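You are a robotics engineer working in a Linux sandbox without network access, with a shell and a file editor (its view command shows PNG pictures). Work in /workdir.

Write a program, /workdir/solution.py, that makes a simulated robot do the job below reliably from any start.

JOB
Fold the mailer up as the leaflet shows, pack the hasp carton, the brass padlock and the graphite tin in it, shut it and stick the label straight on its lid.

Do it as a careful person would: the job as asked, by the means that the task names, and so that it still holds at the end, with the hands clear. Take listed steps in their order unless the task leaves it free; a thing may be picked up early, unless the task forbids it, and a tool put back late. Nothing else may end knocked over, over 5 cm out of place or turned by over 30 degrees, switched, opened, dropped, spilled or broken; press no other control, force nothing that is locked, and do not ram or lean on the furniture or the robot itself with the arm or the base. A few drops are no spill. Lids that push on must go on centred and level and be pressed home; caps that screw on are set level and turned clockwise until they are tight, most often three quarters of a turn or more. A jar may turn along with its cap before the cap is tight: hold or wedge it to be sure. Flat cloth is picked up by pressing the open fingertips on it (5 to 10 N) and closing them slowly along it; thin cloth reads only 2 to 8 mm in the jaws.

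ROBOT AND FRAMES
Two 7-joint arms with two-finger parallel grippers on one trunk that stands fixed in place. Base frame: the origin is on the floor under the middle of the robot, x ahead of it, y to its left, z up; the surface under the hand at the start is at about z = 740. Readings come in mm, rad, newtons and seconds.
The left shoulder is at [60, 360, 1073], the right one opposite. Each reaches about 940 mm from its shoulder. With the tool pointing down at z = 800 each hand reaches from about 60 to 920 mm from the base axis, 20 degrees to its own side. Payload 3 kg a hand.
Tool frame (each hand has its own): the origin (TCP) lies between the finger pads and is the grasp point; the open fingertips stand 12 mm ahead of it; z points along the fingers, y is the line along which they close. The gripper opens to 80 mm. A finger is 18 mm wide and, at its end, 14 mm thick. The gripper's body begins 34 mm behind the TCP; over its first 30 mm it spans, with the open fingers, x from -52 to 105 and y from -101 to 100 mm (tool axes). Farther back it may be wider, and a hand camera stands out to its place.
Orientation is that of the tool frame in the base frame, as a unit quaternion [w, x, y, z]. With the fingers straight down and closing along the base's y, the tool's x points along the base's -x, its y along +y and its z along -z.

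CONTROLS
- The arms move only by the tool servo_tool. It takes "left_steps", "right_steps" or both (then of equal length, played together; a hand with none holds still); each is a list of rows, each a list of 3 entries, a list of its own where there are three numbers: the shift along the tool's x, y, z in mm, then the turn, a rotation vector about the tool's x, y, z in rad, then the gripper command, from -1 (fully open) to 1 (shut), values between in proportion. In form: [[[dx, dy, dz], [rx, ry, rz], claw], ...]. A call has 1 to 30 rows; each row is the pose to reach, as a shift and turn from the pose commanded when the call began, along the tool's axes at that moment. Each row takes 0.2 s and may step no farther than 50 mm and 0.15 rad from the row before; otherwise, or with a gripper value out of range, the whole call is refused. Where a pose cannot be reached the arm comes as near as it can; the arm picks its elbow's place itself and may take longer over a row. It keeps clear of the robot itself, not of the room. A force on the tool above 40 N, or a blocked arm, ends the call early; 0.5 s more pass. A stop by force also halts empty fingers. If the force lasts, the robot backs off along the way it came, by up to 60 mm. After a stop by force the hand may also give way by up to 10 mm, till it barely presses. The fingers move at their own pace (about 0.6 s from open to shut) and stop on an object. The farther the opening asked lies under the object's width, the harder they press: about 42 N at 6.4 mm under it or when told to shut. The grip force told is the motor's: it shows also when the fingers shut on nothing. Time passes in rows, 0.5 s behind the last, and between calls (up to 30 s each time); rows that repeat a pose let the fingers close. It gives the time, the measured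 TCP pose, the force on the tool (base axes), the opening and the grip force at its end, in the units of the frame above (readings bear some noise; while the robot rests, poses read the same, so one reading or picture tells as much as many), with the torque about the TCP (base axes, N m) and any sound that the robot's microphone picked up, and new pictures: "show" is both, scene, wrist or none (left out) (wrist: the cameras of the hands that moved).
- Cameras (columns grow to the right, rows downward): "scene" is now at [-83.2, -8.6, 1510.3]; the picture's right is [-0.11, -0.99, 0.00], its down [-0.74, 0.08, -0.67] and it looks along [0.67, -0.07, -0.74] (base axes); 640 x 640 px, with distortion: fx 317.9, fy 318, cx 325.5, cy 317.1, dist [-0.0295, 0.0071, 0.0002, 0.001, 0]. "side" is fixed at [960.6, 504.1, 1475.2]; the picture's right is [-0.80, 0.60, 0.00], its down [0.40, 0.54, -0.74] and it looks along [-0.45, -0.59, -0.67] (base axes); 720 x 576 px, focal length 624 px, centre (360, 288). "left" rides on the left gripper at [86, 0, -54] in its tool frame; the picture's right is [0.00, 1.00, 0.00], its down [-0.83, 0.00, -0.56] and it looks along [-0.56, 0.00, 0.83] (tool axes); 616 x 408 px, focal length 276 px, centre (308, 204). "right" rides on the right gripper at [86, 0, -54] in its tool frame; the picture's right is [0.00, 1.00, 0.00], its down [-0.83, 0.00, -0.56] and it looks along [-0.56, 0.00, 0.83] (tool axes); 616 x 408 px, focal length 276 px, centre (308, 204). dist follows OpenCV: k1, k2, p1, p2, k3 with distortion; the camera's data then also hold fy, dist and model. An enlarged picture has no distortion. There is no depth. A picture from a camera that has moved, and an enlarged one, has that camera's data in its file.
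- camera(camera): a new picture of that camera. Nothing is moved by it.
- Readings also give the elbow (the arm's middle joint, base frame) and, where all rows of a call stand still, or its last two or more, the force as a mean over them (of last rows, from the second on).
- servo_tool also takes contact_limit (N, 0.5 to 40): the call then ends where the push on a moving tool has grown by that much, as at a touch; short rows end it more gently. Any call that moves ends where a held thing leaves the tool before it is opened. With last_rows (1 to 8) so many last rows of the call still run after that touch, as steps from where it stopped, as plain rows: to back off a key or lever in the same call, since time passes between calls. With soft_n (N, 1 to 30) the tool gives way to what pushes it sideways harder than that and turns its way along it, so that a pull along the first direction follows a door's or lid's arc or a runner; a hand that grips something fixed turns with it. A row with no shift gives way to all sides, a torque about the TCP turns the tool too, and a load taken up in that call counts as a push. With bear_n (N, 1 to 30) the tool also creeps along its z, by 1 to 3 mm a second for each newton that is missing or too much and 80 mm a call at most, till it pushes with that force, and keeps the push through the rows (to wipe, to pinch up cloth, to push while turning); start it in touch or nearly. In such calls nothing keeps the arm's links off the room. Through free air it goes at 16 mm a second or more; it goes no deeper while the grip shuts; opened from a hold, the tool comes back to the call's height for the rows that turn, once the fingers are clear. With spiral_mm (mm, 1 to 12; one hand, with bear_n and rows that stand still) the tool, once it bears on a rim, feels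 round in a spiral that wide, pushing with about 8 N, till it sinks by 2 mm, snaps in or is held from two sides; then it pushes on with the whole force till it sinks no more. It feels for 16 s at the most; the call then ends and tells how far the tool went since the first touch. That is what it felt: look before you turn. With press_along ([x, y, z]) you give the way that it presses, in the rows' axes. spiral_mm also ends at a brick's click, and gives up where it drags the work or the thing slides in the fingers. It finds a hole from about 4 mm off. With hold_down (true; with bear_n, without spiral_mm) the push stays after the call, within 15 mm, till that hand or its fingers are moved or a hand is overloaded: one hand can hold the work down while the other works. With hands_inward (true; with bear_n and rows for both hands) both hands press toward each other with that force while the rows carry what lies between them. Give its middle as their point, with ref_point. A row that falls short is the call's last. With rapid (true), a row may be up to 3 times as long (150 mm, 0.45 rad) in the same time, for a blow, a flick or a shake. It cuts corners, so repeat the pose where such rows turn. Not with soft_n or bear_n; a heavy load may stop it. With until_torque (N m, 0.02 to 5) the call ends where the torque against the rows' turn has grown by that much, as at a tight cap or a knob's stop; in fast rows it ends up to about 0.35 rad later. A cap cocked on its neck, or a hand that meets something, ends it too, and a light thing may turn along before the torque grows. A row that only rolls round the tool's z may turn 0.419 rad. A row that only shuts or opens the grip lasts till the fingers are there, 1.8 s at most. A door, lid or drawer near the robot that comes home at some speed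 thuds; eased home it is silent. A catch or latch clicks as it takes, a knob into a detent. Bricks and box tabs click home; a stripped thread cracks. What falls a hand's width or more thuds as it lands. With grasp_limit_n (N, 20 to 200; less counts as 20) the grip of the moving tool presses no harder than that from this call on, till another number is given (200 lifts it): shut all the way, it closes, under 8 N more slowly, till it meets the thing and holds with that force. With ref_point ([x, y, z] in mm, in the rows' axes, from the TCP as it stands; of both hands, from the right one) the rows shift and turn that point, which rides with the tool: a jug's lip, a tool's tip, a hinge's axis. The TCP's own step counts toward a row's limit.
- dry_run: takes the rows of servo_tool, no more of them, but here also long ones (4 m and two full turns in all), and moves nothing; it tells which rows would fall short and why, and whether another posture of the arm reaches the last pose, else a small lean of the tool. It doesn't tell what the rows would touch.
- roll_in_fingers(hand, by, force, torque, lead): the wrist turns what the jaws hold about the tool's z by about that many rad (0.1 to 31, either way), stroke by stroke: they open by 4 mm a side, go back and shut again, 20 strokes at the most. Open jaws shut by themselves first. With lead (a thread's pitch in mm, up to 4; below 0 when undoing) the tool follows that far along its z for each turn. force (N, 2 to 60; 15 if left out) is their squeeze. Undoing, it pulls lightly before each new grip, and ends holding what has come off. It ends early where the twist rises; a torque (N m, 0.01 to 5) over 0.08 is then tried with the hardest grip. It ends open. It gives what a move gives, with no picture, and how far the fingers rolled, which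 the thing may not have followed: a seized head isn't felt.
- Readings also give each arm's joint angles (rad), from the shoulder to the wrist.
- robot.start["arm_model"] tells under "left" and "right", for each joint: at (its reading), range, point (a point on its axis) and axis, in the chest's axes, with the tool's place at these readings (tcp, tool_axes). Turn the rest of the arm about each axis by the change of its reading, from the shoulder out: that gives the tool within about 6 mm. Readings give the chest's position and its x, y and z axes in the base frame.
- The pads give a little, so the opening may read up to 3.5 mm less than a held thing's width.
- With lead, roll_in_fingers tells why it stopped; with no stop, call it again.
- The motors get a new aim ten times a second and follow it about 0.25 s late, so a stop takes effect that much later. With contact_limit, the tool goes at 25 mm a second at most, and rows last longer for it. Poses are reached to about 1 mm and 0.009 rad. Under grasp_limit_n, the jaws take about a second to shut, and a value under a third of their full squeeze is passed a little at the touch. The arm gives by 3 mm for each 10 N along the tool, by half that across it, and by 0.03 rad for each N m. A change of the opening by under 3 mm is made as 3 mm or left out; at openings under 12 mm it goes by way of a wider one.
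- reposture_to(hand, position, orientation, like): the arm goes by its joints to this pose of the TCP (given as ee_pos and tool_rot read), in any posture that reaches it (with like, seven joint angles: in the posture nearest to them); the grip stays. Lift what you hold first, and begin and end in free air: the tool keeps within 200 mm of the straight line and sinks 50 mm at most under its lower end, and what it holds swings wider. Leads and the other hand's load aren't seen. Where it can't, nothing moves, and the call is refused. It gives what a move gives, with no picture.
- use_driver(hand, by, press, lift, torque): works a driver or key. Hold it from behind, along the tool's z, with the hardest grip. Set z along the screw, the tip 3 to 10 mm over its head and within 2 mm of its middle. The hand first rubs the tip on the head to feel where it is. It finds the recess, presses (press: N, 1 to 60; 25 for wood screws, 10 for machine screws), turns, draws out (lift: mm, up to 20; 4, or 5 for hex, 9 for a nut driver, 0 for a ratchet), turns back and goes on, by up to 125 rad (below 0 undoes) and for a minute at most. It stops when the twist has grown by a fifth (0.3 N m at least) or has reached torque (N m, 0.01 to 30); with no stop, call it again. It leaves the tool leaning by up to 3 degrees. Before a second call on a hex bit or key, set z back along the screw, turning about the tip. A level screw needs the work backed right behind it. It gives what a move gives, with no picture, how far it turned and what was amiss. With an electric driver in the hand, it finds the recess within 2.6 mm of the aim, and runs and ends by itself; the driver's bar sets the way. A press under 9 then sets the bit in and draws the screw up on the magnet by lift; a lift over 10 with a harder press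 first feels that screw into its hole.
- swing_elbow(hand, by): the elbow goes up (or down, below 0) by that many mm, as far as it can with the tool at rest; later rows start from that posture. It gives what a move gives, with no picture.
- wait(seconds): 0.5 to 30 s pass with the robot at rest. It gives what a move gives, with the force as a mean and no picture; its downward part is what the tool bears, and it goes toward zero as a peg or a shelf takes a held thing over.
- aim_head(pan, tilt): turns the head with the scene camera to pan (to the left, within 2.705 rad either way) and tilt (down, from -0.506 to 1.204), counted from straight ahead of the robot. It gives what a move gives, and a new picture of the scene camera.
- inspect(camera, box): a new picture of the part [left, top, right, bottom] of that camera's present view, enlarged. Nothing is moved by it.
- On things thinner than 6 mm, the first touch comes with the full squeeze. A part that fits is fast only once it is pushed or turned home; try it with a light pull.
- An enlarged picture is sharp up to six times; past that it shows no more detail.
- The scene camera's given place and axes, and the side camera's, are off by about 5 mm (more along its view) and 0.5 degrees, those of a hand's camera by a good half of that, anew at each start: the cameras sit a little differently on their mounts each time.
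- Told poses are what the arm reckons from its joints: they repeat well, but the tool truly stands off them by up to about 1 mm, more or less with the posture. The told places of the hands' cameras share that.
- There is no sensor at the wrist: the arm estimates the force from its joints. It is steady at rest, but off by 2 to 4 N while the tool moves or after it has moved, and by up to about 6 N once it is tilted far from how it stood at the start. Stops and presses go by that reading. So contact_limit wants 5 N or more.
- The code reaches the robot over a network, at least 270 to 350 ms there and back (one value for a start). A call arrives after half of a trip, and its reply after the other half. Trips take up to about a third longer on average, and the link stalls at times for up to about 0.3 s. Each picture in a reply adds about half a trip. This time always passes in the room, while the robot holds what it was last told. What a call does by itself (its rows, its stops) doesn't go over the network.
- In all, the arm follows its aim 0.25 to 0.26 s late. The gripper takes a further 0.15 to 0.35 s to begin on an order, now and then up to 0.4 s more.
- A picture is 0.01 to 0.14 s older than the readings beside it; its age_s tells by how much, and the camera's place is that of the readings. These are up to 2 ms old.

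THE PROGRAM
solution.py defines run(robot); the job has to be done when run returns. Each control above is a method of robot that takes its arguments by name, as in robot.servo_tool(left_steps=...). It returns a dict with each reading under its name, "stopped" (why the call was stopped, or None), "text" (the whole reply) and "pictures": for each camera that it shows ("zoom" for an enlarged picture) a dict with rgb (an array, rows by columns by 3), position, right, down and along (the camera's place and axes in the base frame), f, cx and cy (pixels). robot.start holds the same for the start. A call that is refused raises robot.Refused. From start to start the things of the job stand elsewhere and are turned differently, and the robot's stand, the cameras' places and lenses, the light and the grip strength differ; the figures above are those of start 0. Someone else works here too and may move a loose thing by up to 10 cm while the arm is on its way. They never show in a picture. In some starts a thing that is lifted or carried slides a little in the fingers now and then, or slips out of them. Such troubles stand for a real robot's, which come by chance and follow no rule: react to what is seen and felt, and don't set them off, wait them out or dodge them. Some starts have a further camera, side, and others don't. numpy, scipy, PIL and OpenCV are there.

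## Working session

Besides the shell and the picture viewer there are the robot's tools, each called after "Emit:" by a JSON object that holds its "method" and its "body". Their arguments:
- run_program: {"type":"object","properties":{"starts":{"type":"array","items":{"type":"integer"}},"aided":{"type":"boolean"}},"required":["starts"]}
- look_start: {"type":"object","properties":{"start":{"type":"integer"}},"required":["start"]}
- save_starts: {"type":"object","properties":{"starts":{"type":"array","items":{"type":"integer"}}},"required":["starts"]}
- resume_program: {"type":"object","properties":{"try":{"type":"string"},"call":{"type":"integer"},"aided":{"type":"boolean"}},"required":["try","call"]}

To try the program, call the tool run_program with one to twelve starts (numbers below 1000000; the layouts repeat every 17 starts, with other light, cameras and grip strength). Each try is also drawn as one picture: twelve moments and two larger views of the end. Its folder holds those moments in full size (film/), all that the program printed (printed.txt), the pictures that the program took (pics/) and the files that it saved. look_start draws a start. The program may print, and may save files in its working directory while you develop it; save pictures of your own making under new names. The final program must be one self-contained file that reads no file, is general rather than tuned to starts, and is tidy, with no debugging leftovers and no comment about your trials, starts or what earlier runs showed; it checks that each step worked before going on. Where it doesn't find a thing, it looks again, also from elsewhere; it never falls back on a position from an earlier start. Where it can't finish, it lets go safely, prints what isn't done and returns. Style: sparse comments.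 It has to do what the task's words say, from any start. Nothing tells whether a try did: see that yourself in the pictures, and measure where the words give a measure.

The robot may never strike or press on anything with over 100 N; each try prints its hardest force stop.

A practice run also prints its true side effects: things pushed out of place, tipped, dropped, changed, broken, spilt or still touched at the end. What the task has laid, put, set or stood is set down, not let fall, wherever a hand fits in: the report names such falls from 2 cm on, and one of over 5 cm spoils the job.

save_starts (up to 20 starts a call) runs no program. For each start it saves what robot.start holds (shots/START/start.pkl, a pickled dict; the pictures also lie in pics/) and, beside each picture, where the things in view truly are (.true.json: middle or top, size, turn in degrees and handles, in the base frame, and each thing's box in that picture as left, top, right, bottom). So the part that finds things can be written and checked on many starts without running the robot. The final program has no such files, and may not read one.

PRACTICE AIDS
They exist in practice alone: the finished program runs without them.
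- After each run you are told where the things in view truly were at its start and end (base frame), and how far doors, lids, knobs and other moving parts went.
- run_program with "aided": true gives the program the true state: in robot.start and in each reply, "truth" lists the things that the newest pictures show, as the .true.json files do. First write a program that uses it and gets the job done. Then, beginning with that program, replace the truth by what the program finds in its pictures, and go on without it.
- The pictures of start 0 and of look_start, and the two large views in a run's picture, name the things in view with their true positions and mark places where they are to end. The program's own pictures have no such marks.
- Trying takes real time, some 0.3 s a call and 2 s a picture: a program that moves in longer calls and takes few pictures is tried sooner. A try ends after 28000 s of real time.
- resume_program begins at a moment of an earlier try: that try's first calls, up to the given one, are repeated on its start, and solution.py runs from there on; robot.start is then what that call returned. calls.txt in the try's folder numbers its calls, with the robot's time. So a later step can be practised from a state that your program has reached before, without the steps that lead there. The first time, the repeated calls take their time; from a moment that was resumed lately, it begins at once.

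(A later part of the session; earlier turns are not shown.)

View /workdir/runs/086_start312/film.png

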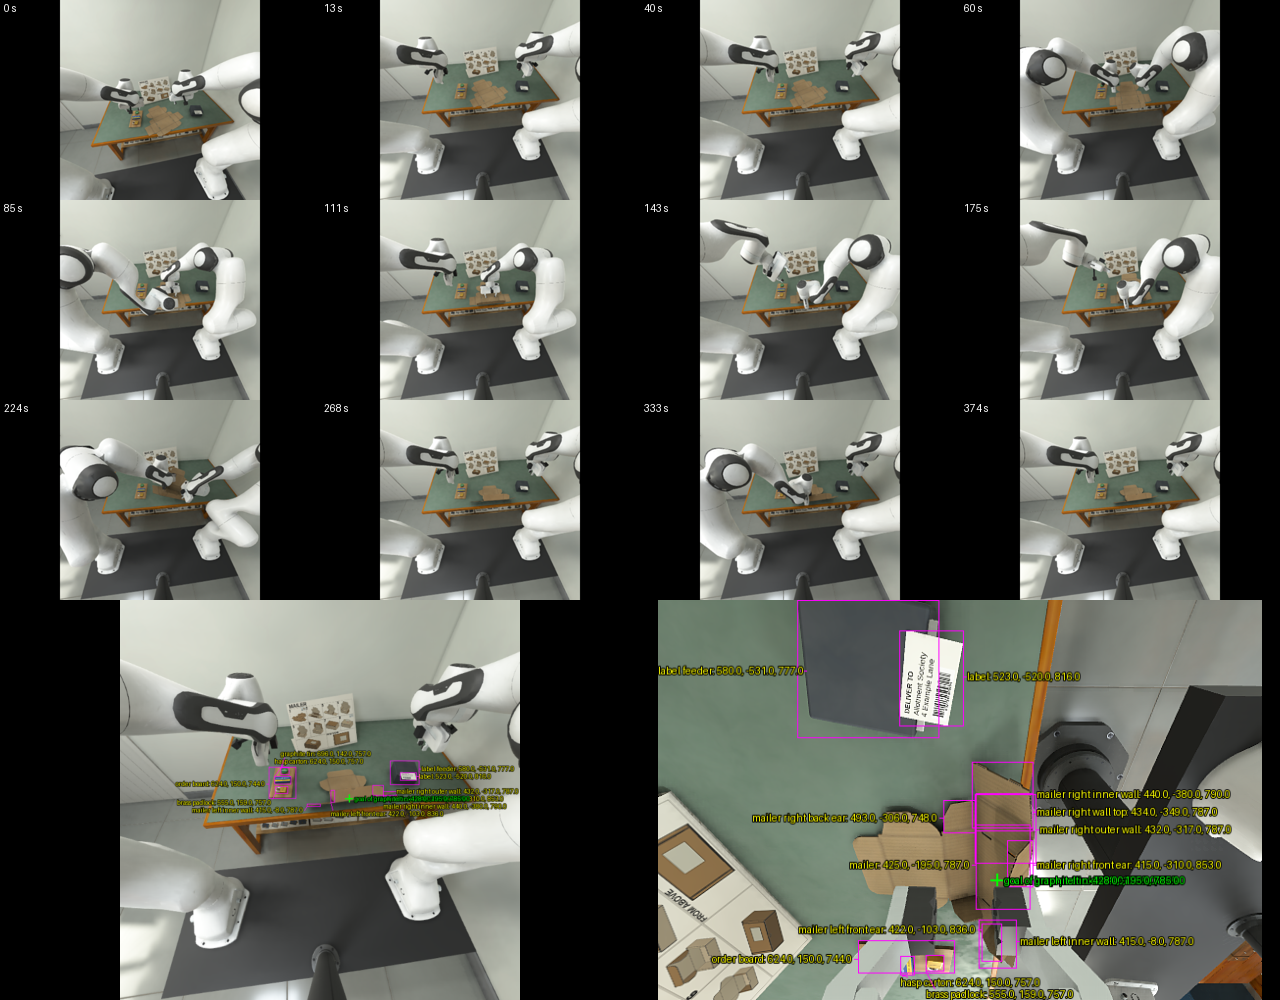

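```bash
cd /workdir; wc -l runs/086_start312/calls.txt; tail -130 runs/086_start312/calls.txt | cut -c1-150; ls runs/086_start312/pics | tail -80 | tr '\n' ' '; cat dev.py
```

```text
266 runs/086_start312/calls.txt
137 263.4 s inspect
138 264.3 s inspect
139 264.9 s inspect
140 265.5 s inspect
141 266.0 s inspect
142 266.8 s inspect
143 267.4 s inspect
144 267.9 s inspect
145 268.7 s inspect
146 269.4 s inspect
147 269.9 s inspect
148 270.4 s inspect
149 272.5 s reposture_to
150 275.3 s servo_tool
151 275.7 s inspect
152 276.2 s inspect
153 276.8 s inspect
154 277.6 s inspect
155 278.3 s inspect
156 278.8 s inspect
157 279.3 s inspect
158 281.8 s servo_tool
159 284.0 s servo_tool
160 285.5 s reposture_to
161 285.9 s inspect
162 286.4 s inspect
163 286.9 s inspect
164 287.7 s inspect
165 288.4 s inspect
166 288.9 s inspect
167 289.4 s inspect
168 290.3 s inspect
169 290.8 s inspect
170 291.3 s inspect
171 292.2 s inspect
172 292.8 s inspect
173 293.4 s inspect
174 293.9 s inspect
175 294.7 s inspect
176 295.2 s inspect
177 295.8 s inspect
178 296.6 s inspect
179 297.3 s inspect
180 297.8 s inspect
181 298.4 s inspect
182 300.4 s reposture_to
183 303.2 s servo_tool
184 303.6 s inspect
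185 304.1 s inspect
186 304.7 s inspect
187 305.5 s inspect
188 306.2 s inspect
189 306.7 s inspect
190 307.3 s inspect
191 309.6 s servo_tool
192 311.9 s servo_tool
193 313.4 s reposture_to
194 313.7 s inspect
195 314.2 s inspect
196 314.8 s inspect
197 315.6 s inspect
198 316.3 s inspect
199 316.8 s inspect
200 317.3 s inspect
201 318.2 s inspect
202 318.7 s inspect
203 319.2 s inspect
204 320.1 s inspect
205 320.8 s inspect
206 321.3 s inspect
207 321.8 s inspect
208 322.6 s inspect
209 323.2 s inspect
210 323.7 s inspect
211 324.5 s inspect
212 325.2 s inspect
213 325.7 s inspect
214 326.3 s inspect
215 328.3 s reposture_to
216 331.2 s servo_tool
217 331.5 s inspect
218 332.1 s inspect
219 332.6 s inspect
220 333.4 s inspect
221 334.1 s inspect
222 334.7 s inspect
223 335.2 s inspect
224 337.6 s servo_tool
225 339.8 s servo_tool
226 341.3 s reposture_to
227 341.6 s inspect
228 342.1 s inspect
229 342.7 s inspect
230 343.6 s inspect
231 344.2 s inspect
232 344.8 s inspect
233 345.3 s inspect
234 346.2 s inspect
235 346.7 s inspect
236 347.3 s inspect
237 348.2 s inspect
238 348.9 s inspect
239 349.4 s inspect
240 349.9 s inspect
241 350.9 s inspect
242 351.4 s inspect
243 352.0 s inspect
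244 352.8 s inspect
245 353.5 s inspect
246 354.1 s inspect
247 354.6 s inspect
248 356.6 s reposture_to
249 359.4 s servo_tool
250 359.8 s inspect
251 360.3 s inspect
252 360.8 s inspect
253 361.6 s inspect
254 362.3 s inspect
255 362.9 s inspect
256 363.4 s inspect
257 365.7 s servo_tool
258 367.9 s servo_tool
259 369.4 s reposture_to
260 369.7 s inspect
261 370.2 s inspect
262 370.8 s inspect
263 371.6 s inspect
264 372.3 s inspect
265 372.8 s inspect
266 373.4 s inspect
252_zoom.json 252_zoom.png 253_zoom.json 253_zoom.png 255_zoom.json 255_zoom.png 256_zoom.json 256_zoom.png 257_zoom.json 257_zoom.png 261_zoom.json 261_zoom.png 262_zoom.json 262_zoom.png 263_zoom.json 263_zoom.png 264_zoom.json 264_zoom.png 265_zoom.json 265_zoom.png 266_zoom.json 266_zoom.png 267_zoom.json 267_zoom.png 268_zoom.json 268_zoom.png 269_zoom.json 269_zoom.png 270_zoom.json 270_zoom.png 271_zoom.json 271_zoom.png 272_zoom.json 272_zoom.png 273_zoom.json 273_zoom.png 274_zoom.json 274_zoom.png 275_zoom.json 275_zoom.png 276_zoom.json 276_zoom.png 278_zoom.json 278_zoom.png 279_zoom.json 279_zoom.png 280_zoom.json 280_zoom.png 281_zoom.json 281_zoom.png 282_zoom.json 282_zoom.png 285_zoom.json 285_zoom.png 286_zoom.json 286_zoom.png 287_zoom.json 287_zoom.png 288_zoom.json 288_zoom.png 289_zoom.json 289_zoom.png 290_zoom.json 290_zoom.png 291_zoom.json 291_zoom.png 295_zoom.json 295_zoom.png 296_zoom.json 296_zoom.png 298_zoom.json 298_zoom.png 299_zoom.json 299_zoom.png 300_zoom.json 300_zoom.png 301_zoom.json 301_zoom.png 302_zoom.json 302_zoom.png """dev driver: runs final.py with logging; the truth is only compared (or, with RESCUE, put in where vision is off)"""
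import sys,pickle,time,inspect,os,traceback,glob; sys.path.insert(0,'/workdir')
import numpy as np, final as fi
from final import *
np.set_printoptions(precision=1,suppress=True,linewidth=250)
class D: n=0; T={}; fresh={}; job=None; RESCUE=False; rec=[]; stage=''; stop=None; extra=None
TN={'front':'front wall','back':'back wall','lid':'lid','flap':'tuck flap'}
for s in SIDES:
    for a,b in(('front ear','front ear'),('back ear','back ear'),('wing','lid wing'),('outer','outer wall'),('top','wall top'),('inner','inner wall')): TN[a,s]=f'{NAME[s]} {b}'
SH={k:''.join(w[0] for w in v.split()).upper() for k,v in TN.items()}
def site(n=2): return '<'.join(f'{f.function}:{f.lineno}' for f in [f for f in inspect.stack(0) if f.filename.endswith('final.py') and f.function not in('<lambda>','<listcomp>','<dictcomp>','move','call','set_gap','attempt')][:n])
_call=Arms.call
def call(self,name,**kw):
    D.n+=1
    try: r=_call(self,name,**kw)
    except Trouble: D.n-=1; raise
    for t in r.get('truth') or []: D.T[t['name']]=t; D.fresh[t['name']]=D.n
    if name in('servo_tool','reposture_to','wait'):
        ex=[v[:110] for k,v in r.items() if 'out of reach' in k]+[l[:60] for l in r['text'].split('\n') if l.startswith('heard')]+([r['stopped'][:90]] if r['stopped'] else [])
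        F=[np.linalg.norm(r[h+'_ft_force']) for h in('left','right')]
        print(f"  {'!' if ex or max(F)>12 else '.'}[{D.n}] t{r['t']:.0f} {name[:4]} {site()} F {F[0]:.0f} {F[1]:.0f} w {r['left_gripper_width']} {r['right_gripper_width']}",*ex,('| '+tstate()) if D.T and not site().startswith(('ready','swing')) else '')
    return r
Arms.call=call
def tframe():
    m=D.T['mailer']; return Frame.flat(m['centre'],m['yaw']+90)
def tshape(age=3): return {k:D.T['mailer '+v]['now'] for k,v in TN.items() if D.fresh.get('mailer '+v,-99)>D.n-age}
def tstate():
    m=D.T.get('mailer',{}); return f"{m.get('centre')} {m.get('yaw',0)+90:.0f} {m.get('tilt')} "+' '.join(f'{SH[k]}={a:.0f}' for k,a in tshape(1).items() if abs(a)>2)
_vi=View.__init__
def vi(self,camera,picture,eyes): _vi(self,camera,picture,eyes); self.n=D.n; self.pic=picture
View.__init__=vi
_fit=fi.fit_mailer
def fit(views,frame,shape,play,loose,*a):
    t=time.process_time(); f=_fit(views,frame,shape,play,loose,*a); t=time.process_time()-t; o=''
    D.rec.append(dict(views=[(v.camera,v.n,v.mount.copy()) for v in views],table=dict(D.job.eyes.table),frame=(frame.origin,frame.axes),shape=dict(shape),play=play,loose=loose,a=a,site=site(3),truth=D.T.get('mailer'),tshape=tshape(),stage=D.stage))
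    pickle.dump(D.rec,open('fits.pkl','wb'))
    if 'mailer' in D.T:
        m=D.T['mailer']; G=tframe(); e=(f.frame.point([0,0,1.5])-m['centre'])@G.axes; ts=tshape(); tilt=np.degrees(np.arccos(min(1,f.frame.axes[2,2])))
        o=f"err {e} {f.frame.yaw-G.yaw:.1f}"+(f" tilt {tilt:.0f}/{m['tilt']}" if tilt>.1 or m['tilt'] else '')+' '+' '.join(f'{SH[k]}={f.shape[k]:.0f}/{a:.0f}' for k,a in ts.items() if abs(f.shape[k]-a)>5)
        bad=np.abs(e).max()>3.5 or abs(f.frame.yaw-G.yaw)>2
        if bad and len(views)>1: o+=' BAD'
        if D.RESCUE and len(views)>1 and not a and m['tilt']<3 and play==ON_TABLE and (bad or not sound(f)):
            print(f"  fit[{D.n}] {site(3)} len {f.length:.0f} share {f.share:.2f}",o,'RESCUED'); return Fit(G,{**f.shape,**ts},f.mounts,999,.99)
    print(f"  fit[{D.n}] {site(3)} len {f.length:.0f} share {f.share:.2f} moved {f.frame.distance(frame):.0f} {t:.1f}s",o)
    if a: print('  mounts',{k:np.round(v,2).tolist() for k,v in f.mounts.items()})
    return f
fi.fit_mailer=fit
_fg=fi.find_good
def fg(view,name,*a):
    r=_fg(view,name,*a); t=D.T.get(GOODS[name].title); o=''
    if t and r: G=Frame.flat(t['centre'],t['yaw']+90*(name=='padlock')).moved(-14*X*(name=='padlock')); o=f'err {G.local(r.origin)[:2]} {(r.yaw-G.yaw+180)%360-180:.0f}'
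    print(f'  good[{D.n}]',name,view.camera,r and r.origin[:2],o,'true',t and (t['centre'],t['tilt'])); return r
fi.find_good=fg
_fl=fi.find_label
def fl(view,*a):
    r=_fl(view,*a); t=D.T.get('label'); o=''
    if t and r: G=Frame.flat(t['centre'],t['yaw']+90); o=f'err {G.local(r.origin)[:2]} {r.yaw-G.yaw:.1f}'
    print(f'  label[{D.n}]',view.camera,r and r.origin[:2],o); return r
fi.find_label=fl
_fll=fi.find_laid_label
def fll(view,near):
    r=_fll(view,near); t=D.T.get('label'); o=''
    if t: G=Frame.flat(t['centre'],t['yaw']+90); o=f"true {near.local(G.origin)[:2]} z {t['centre'][2]-740} {(G.yaw-near.yaw+90)%180-90:.1f}"
    print(f'  laid[{D.n}]',r and (near.local(r.origin)[:2],round(r.yaw-near.yaw,1)),o); return r
fi.find_laid_label=fll
_fe=fi.carton_offset
def fe(view,frame):
    r=_fe(view,frame); t=D.T.get('hasp carton'); o=''
    if t: o=f"true {frame.local(t['centre'])[:2]} z {t['centre'][2]-740} tilt {t['tilt']}"
    print(f'  held[{D.n}]',r,o); return r
fi.carton_offset=fe
CALLS=[]
def recorded(n):
    f=getattr(fi,n)
    def g(view,*a):
        r=f(view,*a)
        if view.camera!='x':
            CALLS.append(dict(f=n,camera=view.camera,pic={**view.pic,'rgb':cv2.imencode('.png',view.pic['rgb'])[1]},mount=view.mount,table=D.job.eyes.table[view.camera],a=a,r=r))
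            pickle.dump(CALLS,open('finds.pkl','wb'))
        return r
    setattr(fi,n,g)
for n in('find_grip','find_label','find_laid_label','carton_offset','find_edge'): recorded(n)
def save(job,i):
    S=dict(job={k:v for k,v in vars(job).items() if k not in('arms','eyes')},eyes={k:v for k,v in vars(job.eyes).items() if k not in('arms','latest')},aim=job.arms.aim,n=D.n,i=i,
        latest={c:{**p,'rgb':np.zeros(p['rgb'].shape[:2]+(0,))} for c,p in job.eyes.latest.items()})
    pickle.dump(S,open(f'state{i}.pkl','wb'))
def runner(rescue=False,resume=None,stop=99,fn=None,n=None):
    def run(robot):
        real=sys.stdout; sys.stdout=open('log.txt','w',buffering=1); D.RESCUE=rescue; i0=0; t0=time.time()
        if resume:
            S=pickle.load(open(glob.glob(f'/workdir/runs/{resume[0]}/state{resume[1]}.pkl')[0],'rb')); B=pickle.load(open('/workdir/shots/0/start.pkl','rb'))
            for k in('arm_model','chest position'): robot.start.setdefault(k,B[k])
            robot.start['pictures']=B['pictures']
        job=D.job=Job(robot)
        if resume: vars(job).update(S['job']); vars(job.eyes).update(S['eyes'],latest=S['latest']); job.arms.aim=S['aim']; D.n=S['n']; i0=S['i']
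        if n is not None: D.n=n; job.arms.aim={s:job.arms.pose(s) for s in SIDES}
        for t in robot.start.get('truth') or []: D.T[t['name']]=t; D.fresh[t['name']]=D.n
        try:
            if fn: fn(job)
            for i,(title,step) in list(enumerate(fi.steps_of(job)))[i0:stop]:
                D.stage=title; save(job,i); print(f'== {i} {title} call {D.n} t{job.arms.readings["t"]:.0f} real {time.time()-t0:.0f}')
                if not fi.attempt(job,step): print('== FAILED',title); break
            else: print(f'== DONE t{job.arms.readings["t"]:.0f} real {time.time()-t0:.0f}'); save(job,stop)
        except Exception: print('== CRASH'); traceback.print_exc(file=sys.stdout)
        if 'label' in D.T and 'mailer' in D.T:
            G=tframe(); print('== end',tstate(),*[f"{k[:5]} {G.local(D.T[k]['centre'])} {(D.T[k]['yaw']+90-G.yaw+90)%180-90:.0f}" for k in('label','hasp carton','brass padlock','graphite tin') if k in D.T])
        sys.stdout=real
    return run

def snap(job,name,cam,pts,half=None):
    """saves an enlarged picture about a point"""
    import cv2
    if half: pts=np.asarray(pts)+half*np.array([(x,y,z) for x in(-1,1) for y in(-1,1) for z in(-1,1)])
    _v=fi.View.__init__
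    def v(self,c,p,e): cv2.imwrite(name+'.png',p['rgb'][...,::-1])
    fi.View.__init__=v
    try: job.eyes.see(cam,pts)
    finally: fi.View.__init__=_v
```

```bash
cd /workdir; sed -n 85,137p runs/086_start312/calls.txt | cut -c1-150 | tr '\n' ';'; ls runs/086_start312/film; ls runs/086_start312/pics | grep png | sed -n 30,90p | tr '\n' ' '; cp final.py final_086.py; echo "import sys; sys.path.insert(0,'/workdir'); import dev; run=dev.runner(stop=5)" > solution.py
```

```text
85 166.1 s wait;86 169.0 s servo_tool;87 171.2 s servo_tool;88 173.2 s servo_tool;89 175.4 s servo_tool;90 178.2 s reposture_to;91 179.3 s servo_tool;92 182.8 s servo_tool;93 184.6 s servo_tool;94 187.7 s servo_tool;95 189.1 s reposture_to;96 189.4 s inspect;97 190.0 s inspect;98 190.5 s inspect;99 193.0 s reposture_to;100 196.0 s servo_tool;101 196.3 s inspect;102 196.8 s inspect;103 197.4 s inspect;104 200.9 s servo_tool;105 202.9 s servo_tool;106 204.6 s servo_tool;107 204.9 s inspect;108 205.5 s inspect;109 206.0 s inspect;110 208.5 s reposture_to;111 210.6 s servo_tool;112 210.9 s inspect;113 211.4 s inspect;114 211.9 s inspect;115 217.3 s servo_tool;116 222.1 s wait;117 224.4 s servo_tool;118 226.6 s servo_tool;119 226.9 s inspect;120 227.5 s inspect;121 228.0 s inspect;122 232.5 s servo_tool;123 237.4 s wait;124 239.8 s servo_tool;125 242.8 s servo_tool;126 248.0 s reposture_to;127 248.4 s inspect;128 248.9 s inspect;129 249.4 s inspect;130 254.3 s servo_tool;131 256.4 s servo_tool;132 258.2 s servo_tool;133 260.6 s servo_tool;134 262.0 s reposture_to;135 262.4 s inspect;136 262.9 s inspect;137 263.4 s inspect;00_0s.png
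01_13s.png
02_40s.png
03_60s.png
04_85s.png
05_111s.png
06_143s.png
07_175s.png
08_224s.png
09_268s.png
10_333s.png
11_374s.png
087_zoom.png 092_zoom.png 093_zoom.png 094_zoom.png 099_zoom.png 100_zoom.png 101_zoom.png 120_zoom.png 121_zoom.png 122_zoom.png 125_zoom.png 126_zoom.png 127_zoom.png 132_zoom.png 133_zoom.png 134_zoom.png 137_zoom.png 138_zoom.png 139_zoom.png 146_zoom.png 147_zoom.png 148_zoom.png 155_zoom.png 156_zoom.png 157_zoom.png 164_zoom.png 165_zoom.png 166_zoom.png 167_zoom.png 168_zoom.png 169_zoom.png 170_zoom.png 171_zoom.png 172_zoom.png 173_zoom.png 175_zoom.png 176_zoom.png 177_zoom.png 178_zoom.png 181_zoom.png 182_zoom.png 183_zoom.png 184_zoom.png 185_zoom.png 186_zoom.png 187_zoom.png 192_zoom.png 193_zoom.png 194_zoom.png 195_zoom.png 196_zoom.png 197_zoom.png 198_zoom.png 199_zoom.png 200_zoom.png 201_zoom.png 202_zoom.png 203_zoom.png 204_zoom.png 205_zoom.png 206_zoom.png 
```

```bash
cd /workdir; cat src/b_eyes.py | sed -n '/^class Room/,/^class Eyes/p'; cat fake.py; cat sm lv mont
```

```text
class Room:
    """How much free table there is round the flat mailer."""
    STEP, HALF = 3, 600

    def __init__(self, view, box, edge):
        self.frame, self.edge = Frame.flat(box.origin, 0), edge
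        free = np.uint8(is_table(view.plan(self.frame, 0, self.HALF, self.STEP)))
        free[:int((edge + 25 - box.origin[0] + self.HALF) / self.STEP)] = 1
        self.outline = np.concatenate([between(np.r_[c[:len(c) // 2], c[:1]], 6)
                                       for c, _ in panels(dict.fromkeys(FOLDS, 0))])
        blank = np.zeros_like(free)
        for panel in corners_of(box, dict.fromkeys(FOLDS, 0)):
            cv2.fillConvexPoly(blank, cv2.convexHull(self.cells(panel)[:, ::-1].copy()), 1)
        free = cv2.medianBlur(free | cv2.dilate(blank, np.ones((5, 5), np.uint8)), 5)
        self.distance = cv2.distanceTransform(free, cv2.DIST_L2, 5) * self.STEP

    def cells(self, points):
        return np.int32(np.clip(self.frame.local(points)[:, :2] + self.HALF, 0, 2 * self.HALF) / self.STEP)

    def clearance(self, points):
        return self.distance[tuple(self.cells(points).T)].min()

    def place(self, box, xs, y, reach):
        """A place square to the table with room round it and on the way there, near x = 490 and that y."""
        def worth(goal):
            on_way = min(self.clearance(box.towards(goal, k).point(self.outline)) for k in (0.25, 0.5, 0.75))
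            return (min(self.clearance(goal.point(self.outline)), 40) + min(on_way, 12) * 3
                    - 0.15 * norm(goal.origin[:2] - (490, y)))

        return max((Frame.flat((x, box.origin[1] + by), 0) for x in xs for by in range(-reach, reach + 1, 10)),
                   key=worth)


class Eyes:
import sys,pickle,inspect,collections; sys.path.insert(0,'/workdir')
import final as fi, lib0, model
from final import *
EDGE=[347,391,332,343,389,332,401,382,336,341,445,390,285,382,341,339,419]
DE=[-11,-7,4,-7,-1,0,-14,3,0,-2,-3,-5,3,2,-3,0,15]
WALL={13:-670,1:-700,9:-830,12:-830,6:-900,14:-900}
class Robot:
    class Refused(Exception): pass
LOG=collections.defaultdict(lambda:collections.defaultdict(lambda:(1e9,None)))
def site():
    st=[f for f in inspect.stack(0) if f.filename.endswith('final.py') and f.function not in('<lambda>','set_gap','move')]
    return ' < '.join(f'{f.function}:{f.lineno}' for f in st[:3])
HP={}
def handpts(g):
    g=round(g/4)*4
    if g not in HP:
        B=model.hand(g); B['wrist']=np.array([(-50,50),(-50,50),(-290,-190)],float)
        HP[g]=(B,np.concatenate([np.stack(np.meshgrid(*[np.linspace(a,c,int((c-a)/14)+2) for a,c in b]),-1).reshape(-1,3) for b in B.values()]))
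    return HP[g]
class FArms(Arms):
    def setup(s,job,i,T):
        s.job,s.i=job,i; s.q={h:np.array(s.robot.start[NAME[h]+'_joint angles']) for h in SIDES}; s.t=0; s.w={}
        L=Frame.flat(T['label']['centre'],T['label']['yaw']+90); s.feeder=L.moved(58.8*X)
        s.board=Frame.flat(T['hasp carton']['centre'],T['hasp carton']['yaw']-3)
    def note(s,k,n,v):
        if v<LOG[k][n][0]: LOG[k][n]=(v,s.i)
        s.worst[n]=min(s.worst.get(n,(1e9,)),(round(v,2),k))
    def wait(s,t): s.t+=t
    def width(s,h): return 12
    def force(s,h): return np.zeros(3)
    def pose(s,h): return s.aim[h] if hasattr(s,'aim') else Arms.pose(s,h)
    def check(s,k,moving):
        j=s.job; F=j.box.rolled(j.holder.roll) if j.holder else j.box
        if not hasattr(s,'key') or s.key!=(str(j.shape),str(F.origin),str(F.axes)):
            s.key=(str(j.shape),str(F.origin),str(F.axes))
            P=[]
            for c,_ in panels(j.shape):
                c=(c[:len(c)//2]+c[len(c)//2:])/2; e=np.array(between(np.r_[c,c[:1]],8)); P+=[e,(e+c.mean(0))/2,(3*e+c.mean(0))/4]
            s.P=F.point(np.concatenate(P))
        W={h:s.aim[h].p+handpts(s.aim[h].gap)[1]@s.aim[h].R.T for h in SIDES}
        for h in moving:
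            p,R,g=s.aim[h]; w=W[h]; B=handpts(g)[0]
            s.note(k,'feeder',model.sdf(np.array([(-59,59),(-60,60),(0,75.)]),s.feeder.local(w)).min())
            s.note(k,'board',model.sdf(np.array([(-60,60),(-115,115),(0,25.)]),s.board.local(w)).min())
            m=w[:,0]>s.job.edge
            if m.any(): s.note(k,'table',w[m,2].min()-740)
            s.note(k,'wall',w[:,1].min()-WALL.get(s.i,-1000))
            if p[2]<1030:
                q=(s.P-p)@R; s.note(k,'box',min(model.sdf(b,q).min() for b in B.values()))
            if norm(p-s.aim[-h].p)<400:
                q=(W[-h]-p)@R; s.note(k,'hands',min(model.sdf(b,q).min() for b in B.values()))
    def move(s,ways,step=35,swivel=8,carrying=False,**o):
        plan={h:s.rows(h,w,step,swivel) for h,w in ways.items()}; n=max(map(len,plan.values())); k=site(); s.t+=n*.2+.9
        s.clicks+=1
        for i in range(n):
            for h,r in plan.items():
                new=r[min(i,len(r)-1)]; s.aim[h]=new
                if i%2==(n-1)%2:
                    s.q[h],m=s.chains[h].solve(new,s.q[h],22); s.note(k,'reach',m)
            if i%2==(n-1)%2 and COLL: s.check(k,plan)
        return True
    def swing(s,h,way):
        s.q[h]=s.chains[h].posture(way)[1]; s.aim[h]=way[0]._replace(gap=s.aim[h].gap); s.t+=3
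        s.note(site(),'reach',s.chains[h].solve(way[0],s.q[h],22)[1])
class FV:
    def __init__(s,a): s.a=a
    def plan(s,frame,z,half,step):
        a=np.arange(-half,half+step/2,step); P=frame.point(np.stack(np.broadcast_arrays(a[:,None],a,0),-1)); eye=np.array([-83,0,1510.]); bad=np.zeros(P.shape[:2],bool)
        for h in(0,.3,.6,1):
            Q=P+(eye-P)*h*74/770; bad|=(np.abs(s.a.feeder.local(Q)[...,:2])<60).all(-1)
        bad|=(np.abs(s.a.board.local(P)[...,:2])<(60,115)).all(-1)|(P[...,0]>s.a.job.box.origin[0]+390)
        return np.float32(bad)[...,None]*[1,1,1]
class FJob(Job):
    def __init__(s,i):
        r=Robot(); r.start=pickle.load(open(f'/workdir/shots/{i}/start.pkl','rb')); Job.__init__(s,r); s.T=T=lib0.truths(i)
        s.arms=FArms(r); s.arms.setup(s,i,T); s.arms.worst={}; s.edge=EDGE[i]+DE[i]; s.i=i
    def survey(s):
        s.box=Frame.flat(s.T['mailer']['centre'],s.T['mailer']['yaw']+90); s.clear_hands(); s.room=Room(FV(s.arms),s.box,s.edge); s.box0=s.box
    def look(s): s.shape.update(s.outcomes[0]); s.outcomes=[{}]; s.arms.t+=1.5; return s.box
    def look_in_hand(s,b=None): s.look(); return s.box.rolled(s.holder.roll)
    def check_pinch(s,*a): pass
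    def laid_label(s,L): return L
    def seen(s): s.look(); return True
    def holds(s,name):
        s.arms.move({LEFT: [s.box.pose([0, 0, 150], tool(180), 50)]}); s.park(LEFT); return True
    def pack(s,name):
        t=s.T[GOODS[name].title]; f=Spot(Frame.flat(t['centre'],(t['yaw']+90*(name=='padlock'))*(name!='tin'),9).moved(-14*X*(name=='padlock')))
        fi.find_grip=lambda *a:f; fi.far_end=lambda *a:None; s.eyes.around=lambda *a:1; Job.pack(s,name)
    def label_near(s,*a): return Frame.flat(s.T['label']['centre'],s.T['label']['yaw']+90)
COLL=True
def one(i):
    j=FJob(i); G=None
    for n,st in steps_of(j):
        st()
        if 'front' in n: G=j.box
    w=j.arms.worst
    return f"{i} from {j.box0.origin[:2]} {j.box0.yaw:.0f} edge {G.origin[:2]} {j.room.clearance(G.point(j.room.outline)):.0f} place {j.place.origin[:2]} {j.room.clearance(j.place.point(j.room.outline)):.0f} t{j.arms.t:.0f} "+' '.join(f'{n} {w[n][0]} {w[n][1].split(" <")[0]}' for n in('reach','feeder','wall')),{k:dict(v) for k,v in LOG.items()}
if __name__=='__main__':
    import multiprocessing as mp
    np.set_printoptions(precision=0,suppress=True)
    L={}
    with mp.Pool(2) as P:
        for t,l in P.imap(one,[int(a) for a in sys.argv[1:]] or range(17)):
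            print(t,flush=True)
            for k,v in l.items():
                for n,x in v.items(): L.setdefault(k,{})[n]=min(L.get(k,{}).get(n,(1e9,0)),x)
    pickle.dump(L,open('/workdir/tmp/fake.pkl','wb'))
    LIM=dict(reach=.03,feeder=15,board=10,table=8,wall=60,box=10,hands=15)
    with open('/workdir/tmp/fake.txt','w') as f:
        for k,v in L.items():
            o=[f'{n}={x:.2f}@{i}' if n=='reach' else f'{n}={x:.0f}@{i}' for n,(x,i) in v.items() if x<LIM[n]]
            if o: print(k,*o,file=f)
#!/bin/bash
# sm RUN : troubles and end of each try of a run
for d in $(ls -d runs/$1* | sort -V); do echo "## $d: $(grep '^==' $d/log.txt | grep -v '^== end' | tail -1)"; grep -v '^  \|^== [0-9D]' $d/log.txt | cut -c1-${2:-200}; grep 'BAD\|RESCUED' $d/log.txt | cut -c1-${2:-200} | head -${3:-3}; done
#!/bin/bash
# lv RUNDIRPREFIX from to [width] : log lines between two call numbers
awk -v a=$2 -v b=$3 '{ if (match($0,/\[[0-9]+\]/)) n=substr($0,RSTART+1,RLENGTH-2)+0; if (n>=a && n<=b) print }' runs/$1/log.txt | grep -v 'ready:\| repo \| wait ' | sed -E 's/\.0\b//g; s/  +/ /g; s/ serv / /; s/\[ /[/g; s/(look|fit):[0-9]+<//g; s/ (RFE|RBE|ROW|LFE|LBE|LOW|FW|BW)=90//g; s/stopped in (row [0-9]+) \([a-z ]+\): ([a-z ]{20})[^|]*/\1 \2/' | cut -c1-${4:-180} | head -${5:-70}
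#!/usr/bin/env python3
import sys,glob,cv2,numpy as np,re
# mont cols width pattern... (patterns relative to newest run unless they contain /)
d=sorted(glob.glob('runs/*'))[-1]
cols=int(sys.argv[1]); W=int(sys.argv[2]); fs=[]
key=lambda f:[int(t) if t.isdigit() else t for t in re.split(r'(\d+)',f)]
for p in sys.argv[3:]: fs+=sorted(glob.glob(p if p.startswith(('runs','tmp','shots')) else d+'/'+p),key=key)
ims=[]
for f in fs:
    im=cv2.imread(f); im=cv2.resize(im,(W,int(im.shape[0]*W/im.shape[1])),interpolation=cv2.INTER_AREA)
    cv2.putText(im,(f.split('/')[1][4:]+' ' if f.startswith('runs') and not f.startswith(d) else '')+f.split('/')[-1][:-4],(4,16),0,0.5,(0,0,255),1); ims.append(im)
rows=[]
for i in range(0,len(ims),cols):
    r=ims[i:i+cols]; H=max(x.shape[0] for x in r)
    r=[np.pad(x,((0,H-x.shape[0]),(0,0),(0,0))) for x in r]+[np.zeros((H,W,3),'u1')]*(cols-len(r))
    rows.append(np.hstack(r))
cv2.imwrite('tmp/a.png',np.vstack(rows))
```

```bash
cd /workdir; echo "import sys; sys.path.insert(0,'/workdir'); import dev; run=dev.runner()" > solution.py; ./mont 3 420 runs/086_start312/pics/{155,156,157,164,165,166,167,168,169}_zoom.png
```

```text
(no output)
```

View /workdir/tmp/a.png

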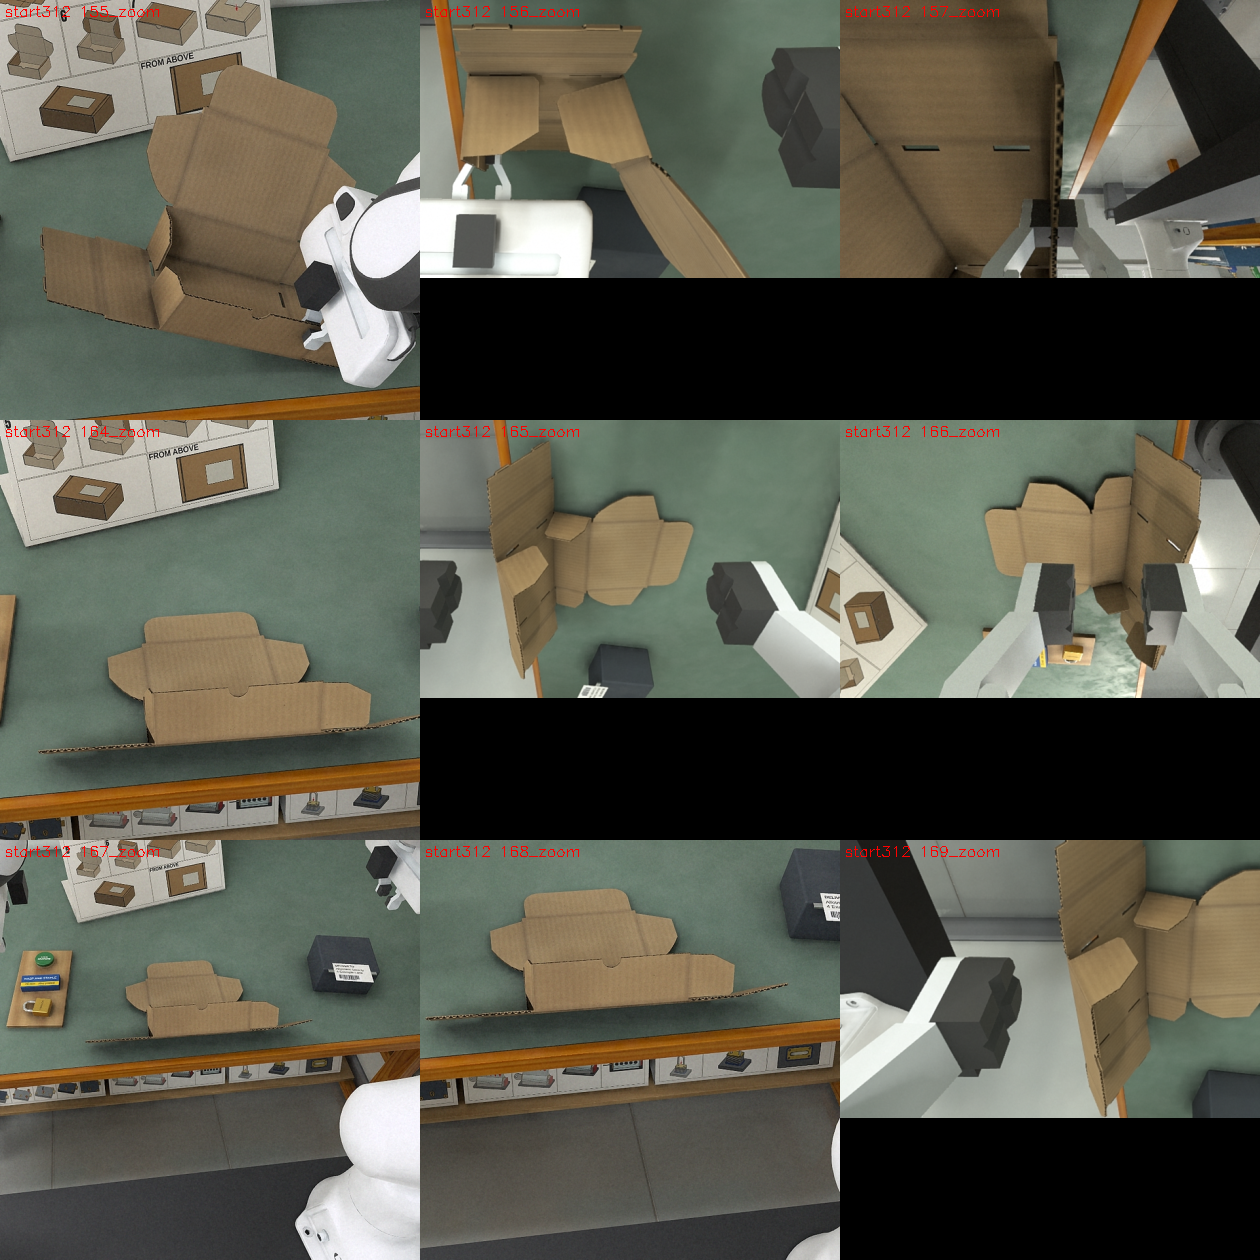

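Emit:
{"method": "run_program", "body": {"starts": [312,320], "aided": true}}

```text
start 312: the program ran to its end; ended at 966 s after 501 calls; force stops 1, the hardest at 40 N; side effects: none; picture: runs/087_start312/film.png
truly, at the start (base frame, mm): mailer middle [514.0, -155.0, 741.0], turned -68.0 degrees; hasp carton middle [624.0, 150.0, 757.0], turned -93.0 degrees; mailer inside top [517.0, -153.0, 743.0], turned -68.0 degrees; brass padlock middle [555.0, 159.0, 757.0], turned -12.0 degrees; graphite tin middle [696.0, 142.0, 757.0], turned -96.0 degrees; label middle [523.0, -520.0, 816.0], turned -101.0 degrees; order board middle [624.0, 150.0, 744.0], turned -96.0 degrees; mailer left inner wall middle [445.0, 18.0, 741.0], turned to 0.0 degrees (shut 90.0, open 0.0); mailer right front ear middle [478.0, -293.0, 741.0], turned to -0.0 degrees (shut 90.0, open 0.0); mailer left back ear middle [549.0, -17.0, 741.0], turned to 0.0 degrees (shut 90.0, open 0.0); mailer left wall top middle [456.0, -11.0, 741.0], turned to 0.0 degrees (shut 90.0, open 0.0); mailer right outer wall middle [559.0, -269.0, 741.0], turned to -0.0 degrees (shut 90.0, open 0.0); mailer right wall top middle [571.0, -299.0, 741.0], turned to 0.0 degrees (shut 90.0, open 0.0); mailer left lid wing middle [634.0, 4.0, 741.0], turned to 0.0 degrees (shut 90.0, open 0.0); mailer left outer wall middle [468.0, -41.0, 741.0], turned to -0.0 degrees (shut 90.0, open 0.0); mailer right inner wall middle [583.0, -328.0, 741.0], turned to 0.0 degrees (shut 90.0, open 0.0)
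truly, at the end (base frame, mm): mailer middle [473.0, -156.0, 741.0], turned -90.0 degrees; hasp carton middle [473.0, -204.0, 751.0], turned 0.0 degrees; mailer inside top [477.0, -156.0, 743.0], turned -90.0 degrees; brass padlock middle [462.0, -109.0, 751.0], turned 89.0 degrees; graphite tin middle [476.0, -159.0, 751.0], turned -97.0 degrees; label middle [473.0, -177.0, 799.0], turned -89.0 degrees; label feeder middle [580.0, -531.0, 777.0], turned -101.0 degrees; mailer left wall top middle [473.0, -66.0, 800.0], turned to 88.3 degrees (shut 90.0, open 0.0); mailer right wall top middle [473.0, -246.0, 800.0], turned to 88.9 degrees (shut 90.0, open 0.0); order board middle [624.0, 150.0, 744.0], turned -96.0 degrees; mailer left outer wall middle [473.0, -62.0, 771.0], turned to 89.5 degrees (shut 90.0, open 0.0); mailer right outer wall middle [473.0, -249.0, 771.0], turned to 89.5 degrees (shut 90.0, open 0.0); mailer left lid wing middle [474.0, -73.0, 776.0], turned to 88.9 degrees (shut 90.0, open 0.0); mailer right lid wing middle [473.0, -238.0, 776.0], turned to 89.2 degrees (shut 90.0, open 0.0); mailer left inner wall middle [473.0, -69.0, 771.0], turned to 91.0 degrees (shut 90.0, open 0.0); mailer left front ear middle [441.0, -66.0, 769.0], turned to 89.5 degrees (shut 90.0, open 0.0)
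truly, parts that move: mailer left inner wall turns from 90 (shut) to 0 (open) degrees: 0 at the start, 0 to 112.4 on the way, 91 at the end; mailer right front ear turns from 90 (shut) to 0 (open) degrees: -0 at the start, -3.1 to 148.4 on the way, 89.5 at the end; mailer left back ear turns from 90 (shut) to 0 (open) degrees: 0 at the start, -3.5 to 145.9 on the way, 89.5 at the end; mailer left wall top turns from 90 (shut) to 0 (open) degrees: 0 at the start, 0 to 99.5 on the way, 88.3 at the end; mailer right outer wall turns from 90 (shut) to 0 (open) degrees: -0 at the start, -0 to 90.4 on the way, 89.5 at the end; mailer right wall top turns from 90 (shut) to 0 (open) degrees: 0 at the start, 0 to 98.6 on the way, 88.9 at the end; mailer left lid wing turns from 90 (shut) to 0 (open) degrees: 0 at the start, 0 to 154.8 on the way, 88.9 at the end; mailer left outer wall turns from 90 (shut) to 0 (open) degrees: -0 at the start, -0 to 90.4 on the way, 89.5 at the end

start 320: the program ran to its end; ended at 951 s after 502 calls; force stops 0; side effects: none; picture: runs/087_start320/film.png
truly, at the start (base frame, mm): mailer middle [462.0, -208.0, 741.0], turned -77.0 degrees; hasp carton middle [539.0, 136.0, 757.0], turned -91.0 degrees; mailer inside top [466.0, -207.0, 743.0], turned -77.0 degrees; brass padlock middle [469.0, 142.0, 757.0], turned -10.0 degrees; graphite tin middle [610.0, 131.0, 757.0], turned -94.0 degrees; label middle [556.0, -499.0, 816.0], turned -78.0 degrees; mailer right back ear middle [570.0, -301.0, 741.0], turned to 0.0 degrees (shut 90.0, open 0.0); mailer right outer wall middle [490.0, -327.0, 741.0], turned to -0.0 degrees (shut 90.0, open 0.0); mailer right wall top middle [497.0, -359.0, 741.0],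 turned to 0.0 degrees (shut 90.0, open 0.0); mailer right inner wall middle [505.0, -390.0, 741.0], turned to 0.0 degrees (shut 90.0, open 0.0); mailer back wall middle [545.0, -189.0, 741.0], turned to -0.0 degrees (shut 90.0, open 0.0); mailer right lid wing middle [651.0, -270.0, 741.0], turned to 0.0 degrees (shut 90.0, open 0.0); mailer right front ear middle [406.0, -339.0, 741.0], turned to -0.0 degrees (shut 90.0, open 0.0); mailer lid middle [627.0, -169.0, 741.0], turned to -0.0 degrees (shut 90.0, open 0.0); label feeder middle [612.0, -488.0, 777.0], turned -78.0 degrees; mailer front wall middle [379.0, -228.0, 741.0], turned to 0.0 degrees (shut 90.0, open 0.0)
truly, at the end (base frame, mm): mailer middle [469.0, -177.0, 741.0], turned -90.0 degrees; hasp carton middle [469.0, -222.0, 751.0], turned -1.0 degrees; mailer inside top [473.0, -177.0, 743.0], turned -90.0 degrees; brass padlock middle [461.0, -129.0, 751.0], turned 90.0 degrees; graphite tin middle [473.0, -179.0, 751.0], turned -100.0 degrees; label middle [469.0, -197.0, 799.0], turned -91.0 degrees; label feeder middle [612.0, -488.0, 777.0], turned -78.0 degrees; order board middle [539.0, 136.0, 744.0], turned -94.0 degrees; mailer right wall top middle [468.0, -268.0, 800.0], turned to 88.7 degrees (shut 90.0, open 0.0); mailer left wall top middle [469.0, -87.0, 800.0], turned to 88.3 degrees (shut 90.0, open 0.0); mailer right outer wall middle [468.0, -271.0, 771.0], turned to 89.5 degrees (shut 90.0, open 0.0); mailer left outer wall middle [469.0, -84.0, 771.0], turned to 89.5 degrees (shut 90.0, open 0.0); mailer right lid wing middle [469.0, -260.0, 776.0], turned to 89.2 degrees (shut 90.0, open 0.0); mailer right inner wall middle [468.0, -264.0, 771.0], turned to 90.6 degrees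 (shut 90.0, open 0.0); mailer left lid wing middle [470.0, -95.0, 776.0], turned to 88.9 degrees (shut 90.0, open 0.0); mailer right front ear middle [436.0, -267.0, 769.0], turned to 89.5 degrees (shut 90.0, open 0.0)
truly, parts that move: mailer right back ear turns from 90 (shut) to 0 (open) degrees: 0 at the start, -1.1 to 144.5 on the way, 89.5 at the end; mailer right outer wall turns from 90 (shut) to 0 (open) degrees: -0 at the start, -0 to 90.4 on the way, 89.5 at the end; mailer right wall top turns from 90 (shut) to 0 (open) degrees: 0 at the start, 0 to 98.9 on the way, 88.7 at the end; mailer right inner wall turns from 90 (shut) to 0 (open) degrees: 0 at the start, 0 to 111.9 on the way, 90.6 at the end; mailer back wall turns from 90 (shut) to 0 (open) degrees: -0 at the start, -1.7 to 139 on the way, 90.9 at the end; mailer right lid wing turns from 90 (shut) to 0 (open) degrees: 0 at the start, 0 to 155.8 on the way, 89.2 at the end; mailer right front ear turns from 90 (shut) to 0 (open) degrees: -0 at the start, -4.3 to 147.8 on the way, 89.5 at the end; mailer lid turns from 90 (shut) to 0 (open) degrees: -0 at the start, -56.5 to 91.5 on the way, 91.5 at the end
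```

```bash
cd /workdir; ./sm 087; grep -n 'passed its limit' runs/087_start312/log.txt | cut -c1-300; grep '^== ' runs/087_start312/log.txt | head -8
```

```text
## runs/087_start312: == DONE t966 real 1571
stopped in row 3 (right hand): the force on the tool passed its limit at 40 N (the readings are from after the stop); the commanded pose is now the measured one
== end [473.0, -156.0, 741.0] 0 0 LFE=90 LLW=89 LOW=90 LWT=88 LIW=91 RLW=89 ROW=90 RWT=89 label [  0. -21.  59.] 1 hasp  [  0. -48.  11.] -90 brass [-11.  47.  11.] -1 graph [ 3. -3. 11.] -7
## runs/087_start320: == DONE t951 real 1666
the mailer slipped in the fingers
== end [469.0, -177.0, 741.0] 0 0 LLW=89 LOW=90 LWT=88 RFE=90 RLW=89 ROW=90 RWT=89 RIW=91 label [  0. -20.  59.] -1 hasp  [  0. -45.  11.] 89 brass [-8. 48. 11.] 0 graph [ 4. -2. 11.] -10
42:  ![54] t96 serv fold_front:1098 F 2 6 w 80.1 79.7 stopped in row 3 (right hand): the force on the tool passed its limit at 40 N (the reading | [471.0, -152.0, 742.0] 1 0 
43:stopped in row 3 (right hand): the force on the tool passed its limit at 40 N (the readings are from after the stop); the commanded pose is now the measured one
== 0 find the flat mailer call 0 t0 real 0
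== 1 fold the front wall call 26 t42 real 40
== 2 fold the back wall call 84 t164 real 173
== 3 fold the left ears call 117 t232 real 322
== 4 fold the right ears call 148 t291 real 467
== 5 crease the right wall call 184 t363 real 615
== 6 lock the right wall call 198 t390 real 681
== 7 crease the left wall call 240 t471 real 786
```

```bash
cd /workdir; grep -n 'out of reach\|fell short\|short' runs/087_start320/log.txt | cut -c1-260; grep -n 'shut' runs/087_start320/log.txt | cut -c1-200 | head -40
```

```text
358:== 15 shut the lid call 419 t783 real 1422
361:  .[422] t793 serv approach:983<shut:1386 F 2 1 w 39.8 49.8 | [469.0, -176.0, 741.0] 0 0 BW=90 L=-29 TF=52 LBE=90 LLW=88 LWT=88 RBE=90 RLW=89 RWT=89
363:  .[426] t796 serv shut:1389 F 2 1 w 39.8 49.8 | [469.0, -176.0, 741.0] 0 0 BW=90 L=-29 TF=52 LBE=90 LLW=88 LWT=88 RBE=90 RLW=89 RWT=89
364:  .[427] t801 serv shut:1390 F 6 1 w 40.0 49.8 | [469.0, -176.0, 741.0] 0 0 FW=90 BW=91 L=43 TF=60 LLW=88 LWT=88 LIW=91 RLW=89 RWT=89 RIW=91
365:  .[428] t803 serv shut:1391 F 6 1 w 39.9 49.8 | [469.0, -176.0, 741.0] 0 0 FW=90 BW=91 L=47 TF=70 LFE=90 LLW=88 LWT=88 RFE=90 RLW=89 RWT=89
366:  .[429] t806 serv shut:1392 F 5 1 w 40.0 49.8 | [469.0, -176.0, 741.0] 0 0 FW=90 BW=91 L=47 TF=70 LBE=90 LLW=88 LIW=91 RBE=90 RLW=89 RIW=91
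367:  .[430] t808 serv shut:1394 F 4 2 w 40.0 49.8 | [469.0, -176.0, 741.0] 0 0 FW=90 BW=91 L=51 TF=81 LBE=90 LLW=88 LIW=91 RBE=90 RLW=89 RIW=91
368:  .[431] t809 serv shut:1394 F 6 2 w 40.2 49.8 | [469.0, -176.0, 741.0] 0 0 FW=90 BW=91 L=51 TF=96 LBE=90 LLW=88 LWT=88 RBE=90 RLW=89 RWT=89
369:  .[432] t810 serv shut:1394 F 6 3 w 40.3 49.8 | [469.0, -176.0, 741.0] 0 0 FW=90 BW=91 L=53 TF=114 LBE=90 LLW=88 LWT=88 RBE=90 RLW=89 RWT=89
370:  .[433] t812 serv shut:1394 F 6 3 w 40.3 49.8 | [469.0, -176.0, 741.0] 0 0 FW=90 BW=91 L=60 TF=114 LBE=90 LLW=88 LWT=88 RBE=90 RLW=89 RWT=89
371:  .[434] t813 serv shut:1394 F 4 3 w 40.3 49.8 | [469.0, -176.0, 741.0] 0 0 FW=90 BW=91 L=67 TF=110 LBE=90 LLW=88 LWT=88 RBE=90 RLW=89 RWT=89
372:  .[435] t815 serv shut:1395 F 6 1 w 40.1 49.8 | [468.0, -176.0, 741.0] 0 0 FW=90 BW=91 L=77 TF=100 LBE=90 LLW=89 LWT=88 RBE=90 RLW=89 RWT=89
373:  .[436] t818 serv shut:1396 F 4 2 w 39.8 49.8 | [468.0, -176.0, 741.0] 0 0 FW=90 L=77 TF=100 LFE=90 LLW=89 LWT=88 LIW=91 RFE=90 RLW=89 RWT=89
374:  .[437] t820 serv shut:1397 F 5 2 w 39.8 49.8 | [468.0, -176.0, 741.0] 0 0 FW=89 L=91 TF=89 LFE=90 LLW=89 LWT=88 LIW=91 RFE=90 RLW=89 RWT=89
375:  .[438] t826 wait wait:193<shut:1398 F 5 2 w 39.8 49.8 | [468.0, -176.0, 741.0] 0 0 FW=89 L=91 TF=89 LFE=90 LLW=89 LWT=88 LIW=91 RFE=90 RLW=89 RWT=89
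376:  .[439] t828 serv shut:1399 F 2 1 w 39.8 49.8 | [468.0, -176.0, 741.0] 0 0 FW=89 L=91 TF=89 LFE=90 LLW=89 LWT=88 LIW=91 RFE=90 RLW=89 RWT=89
```

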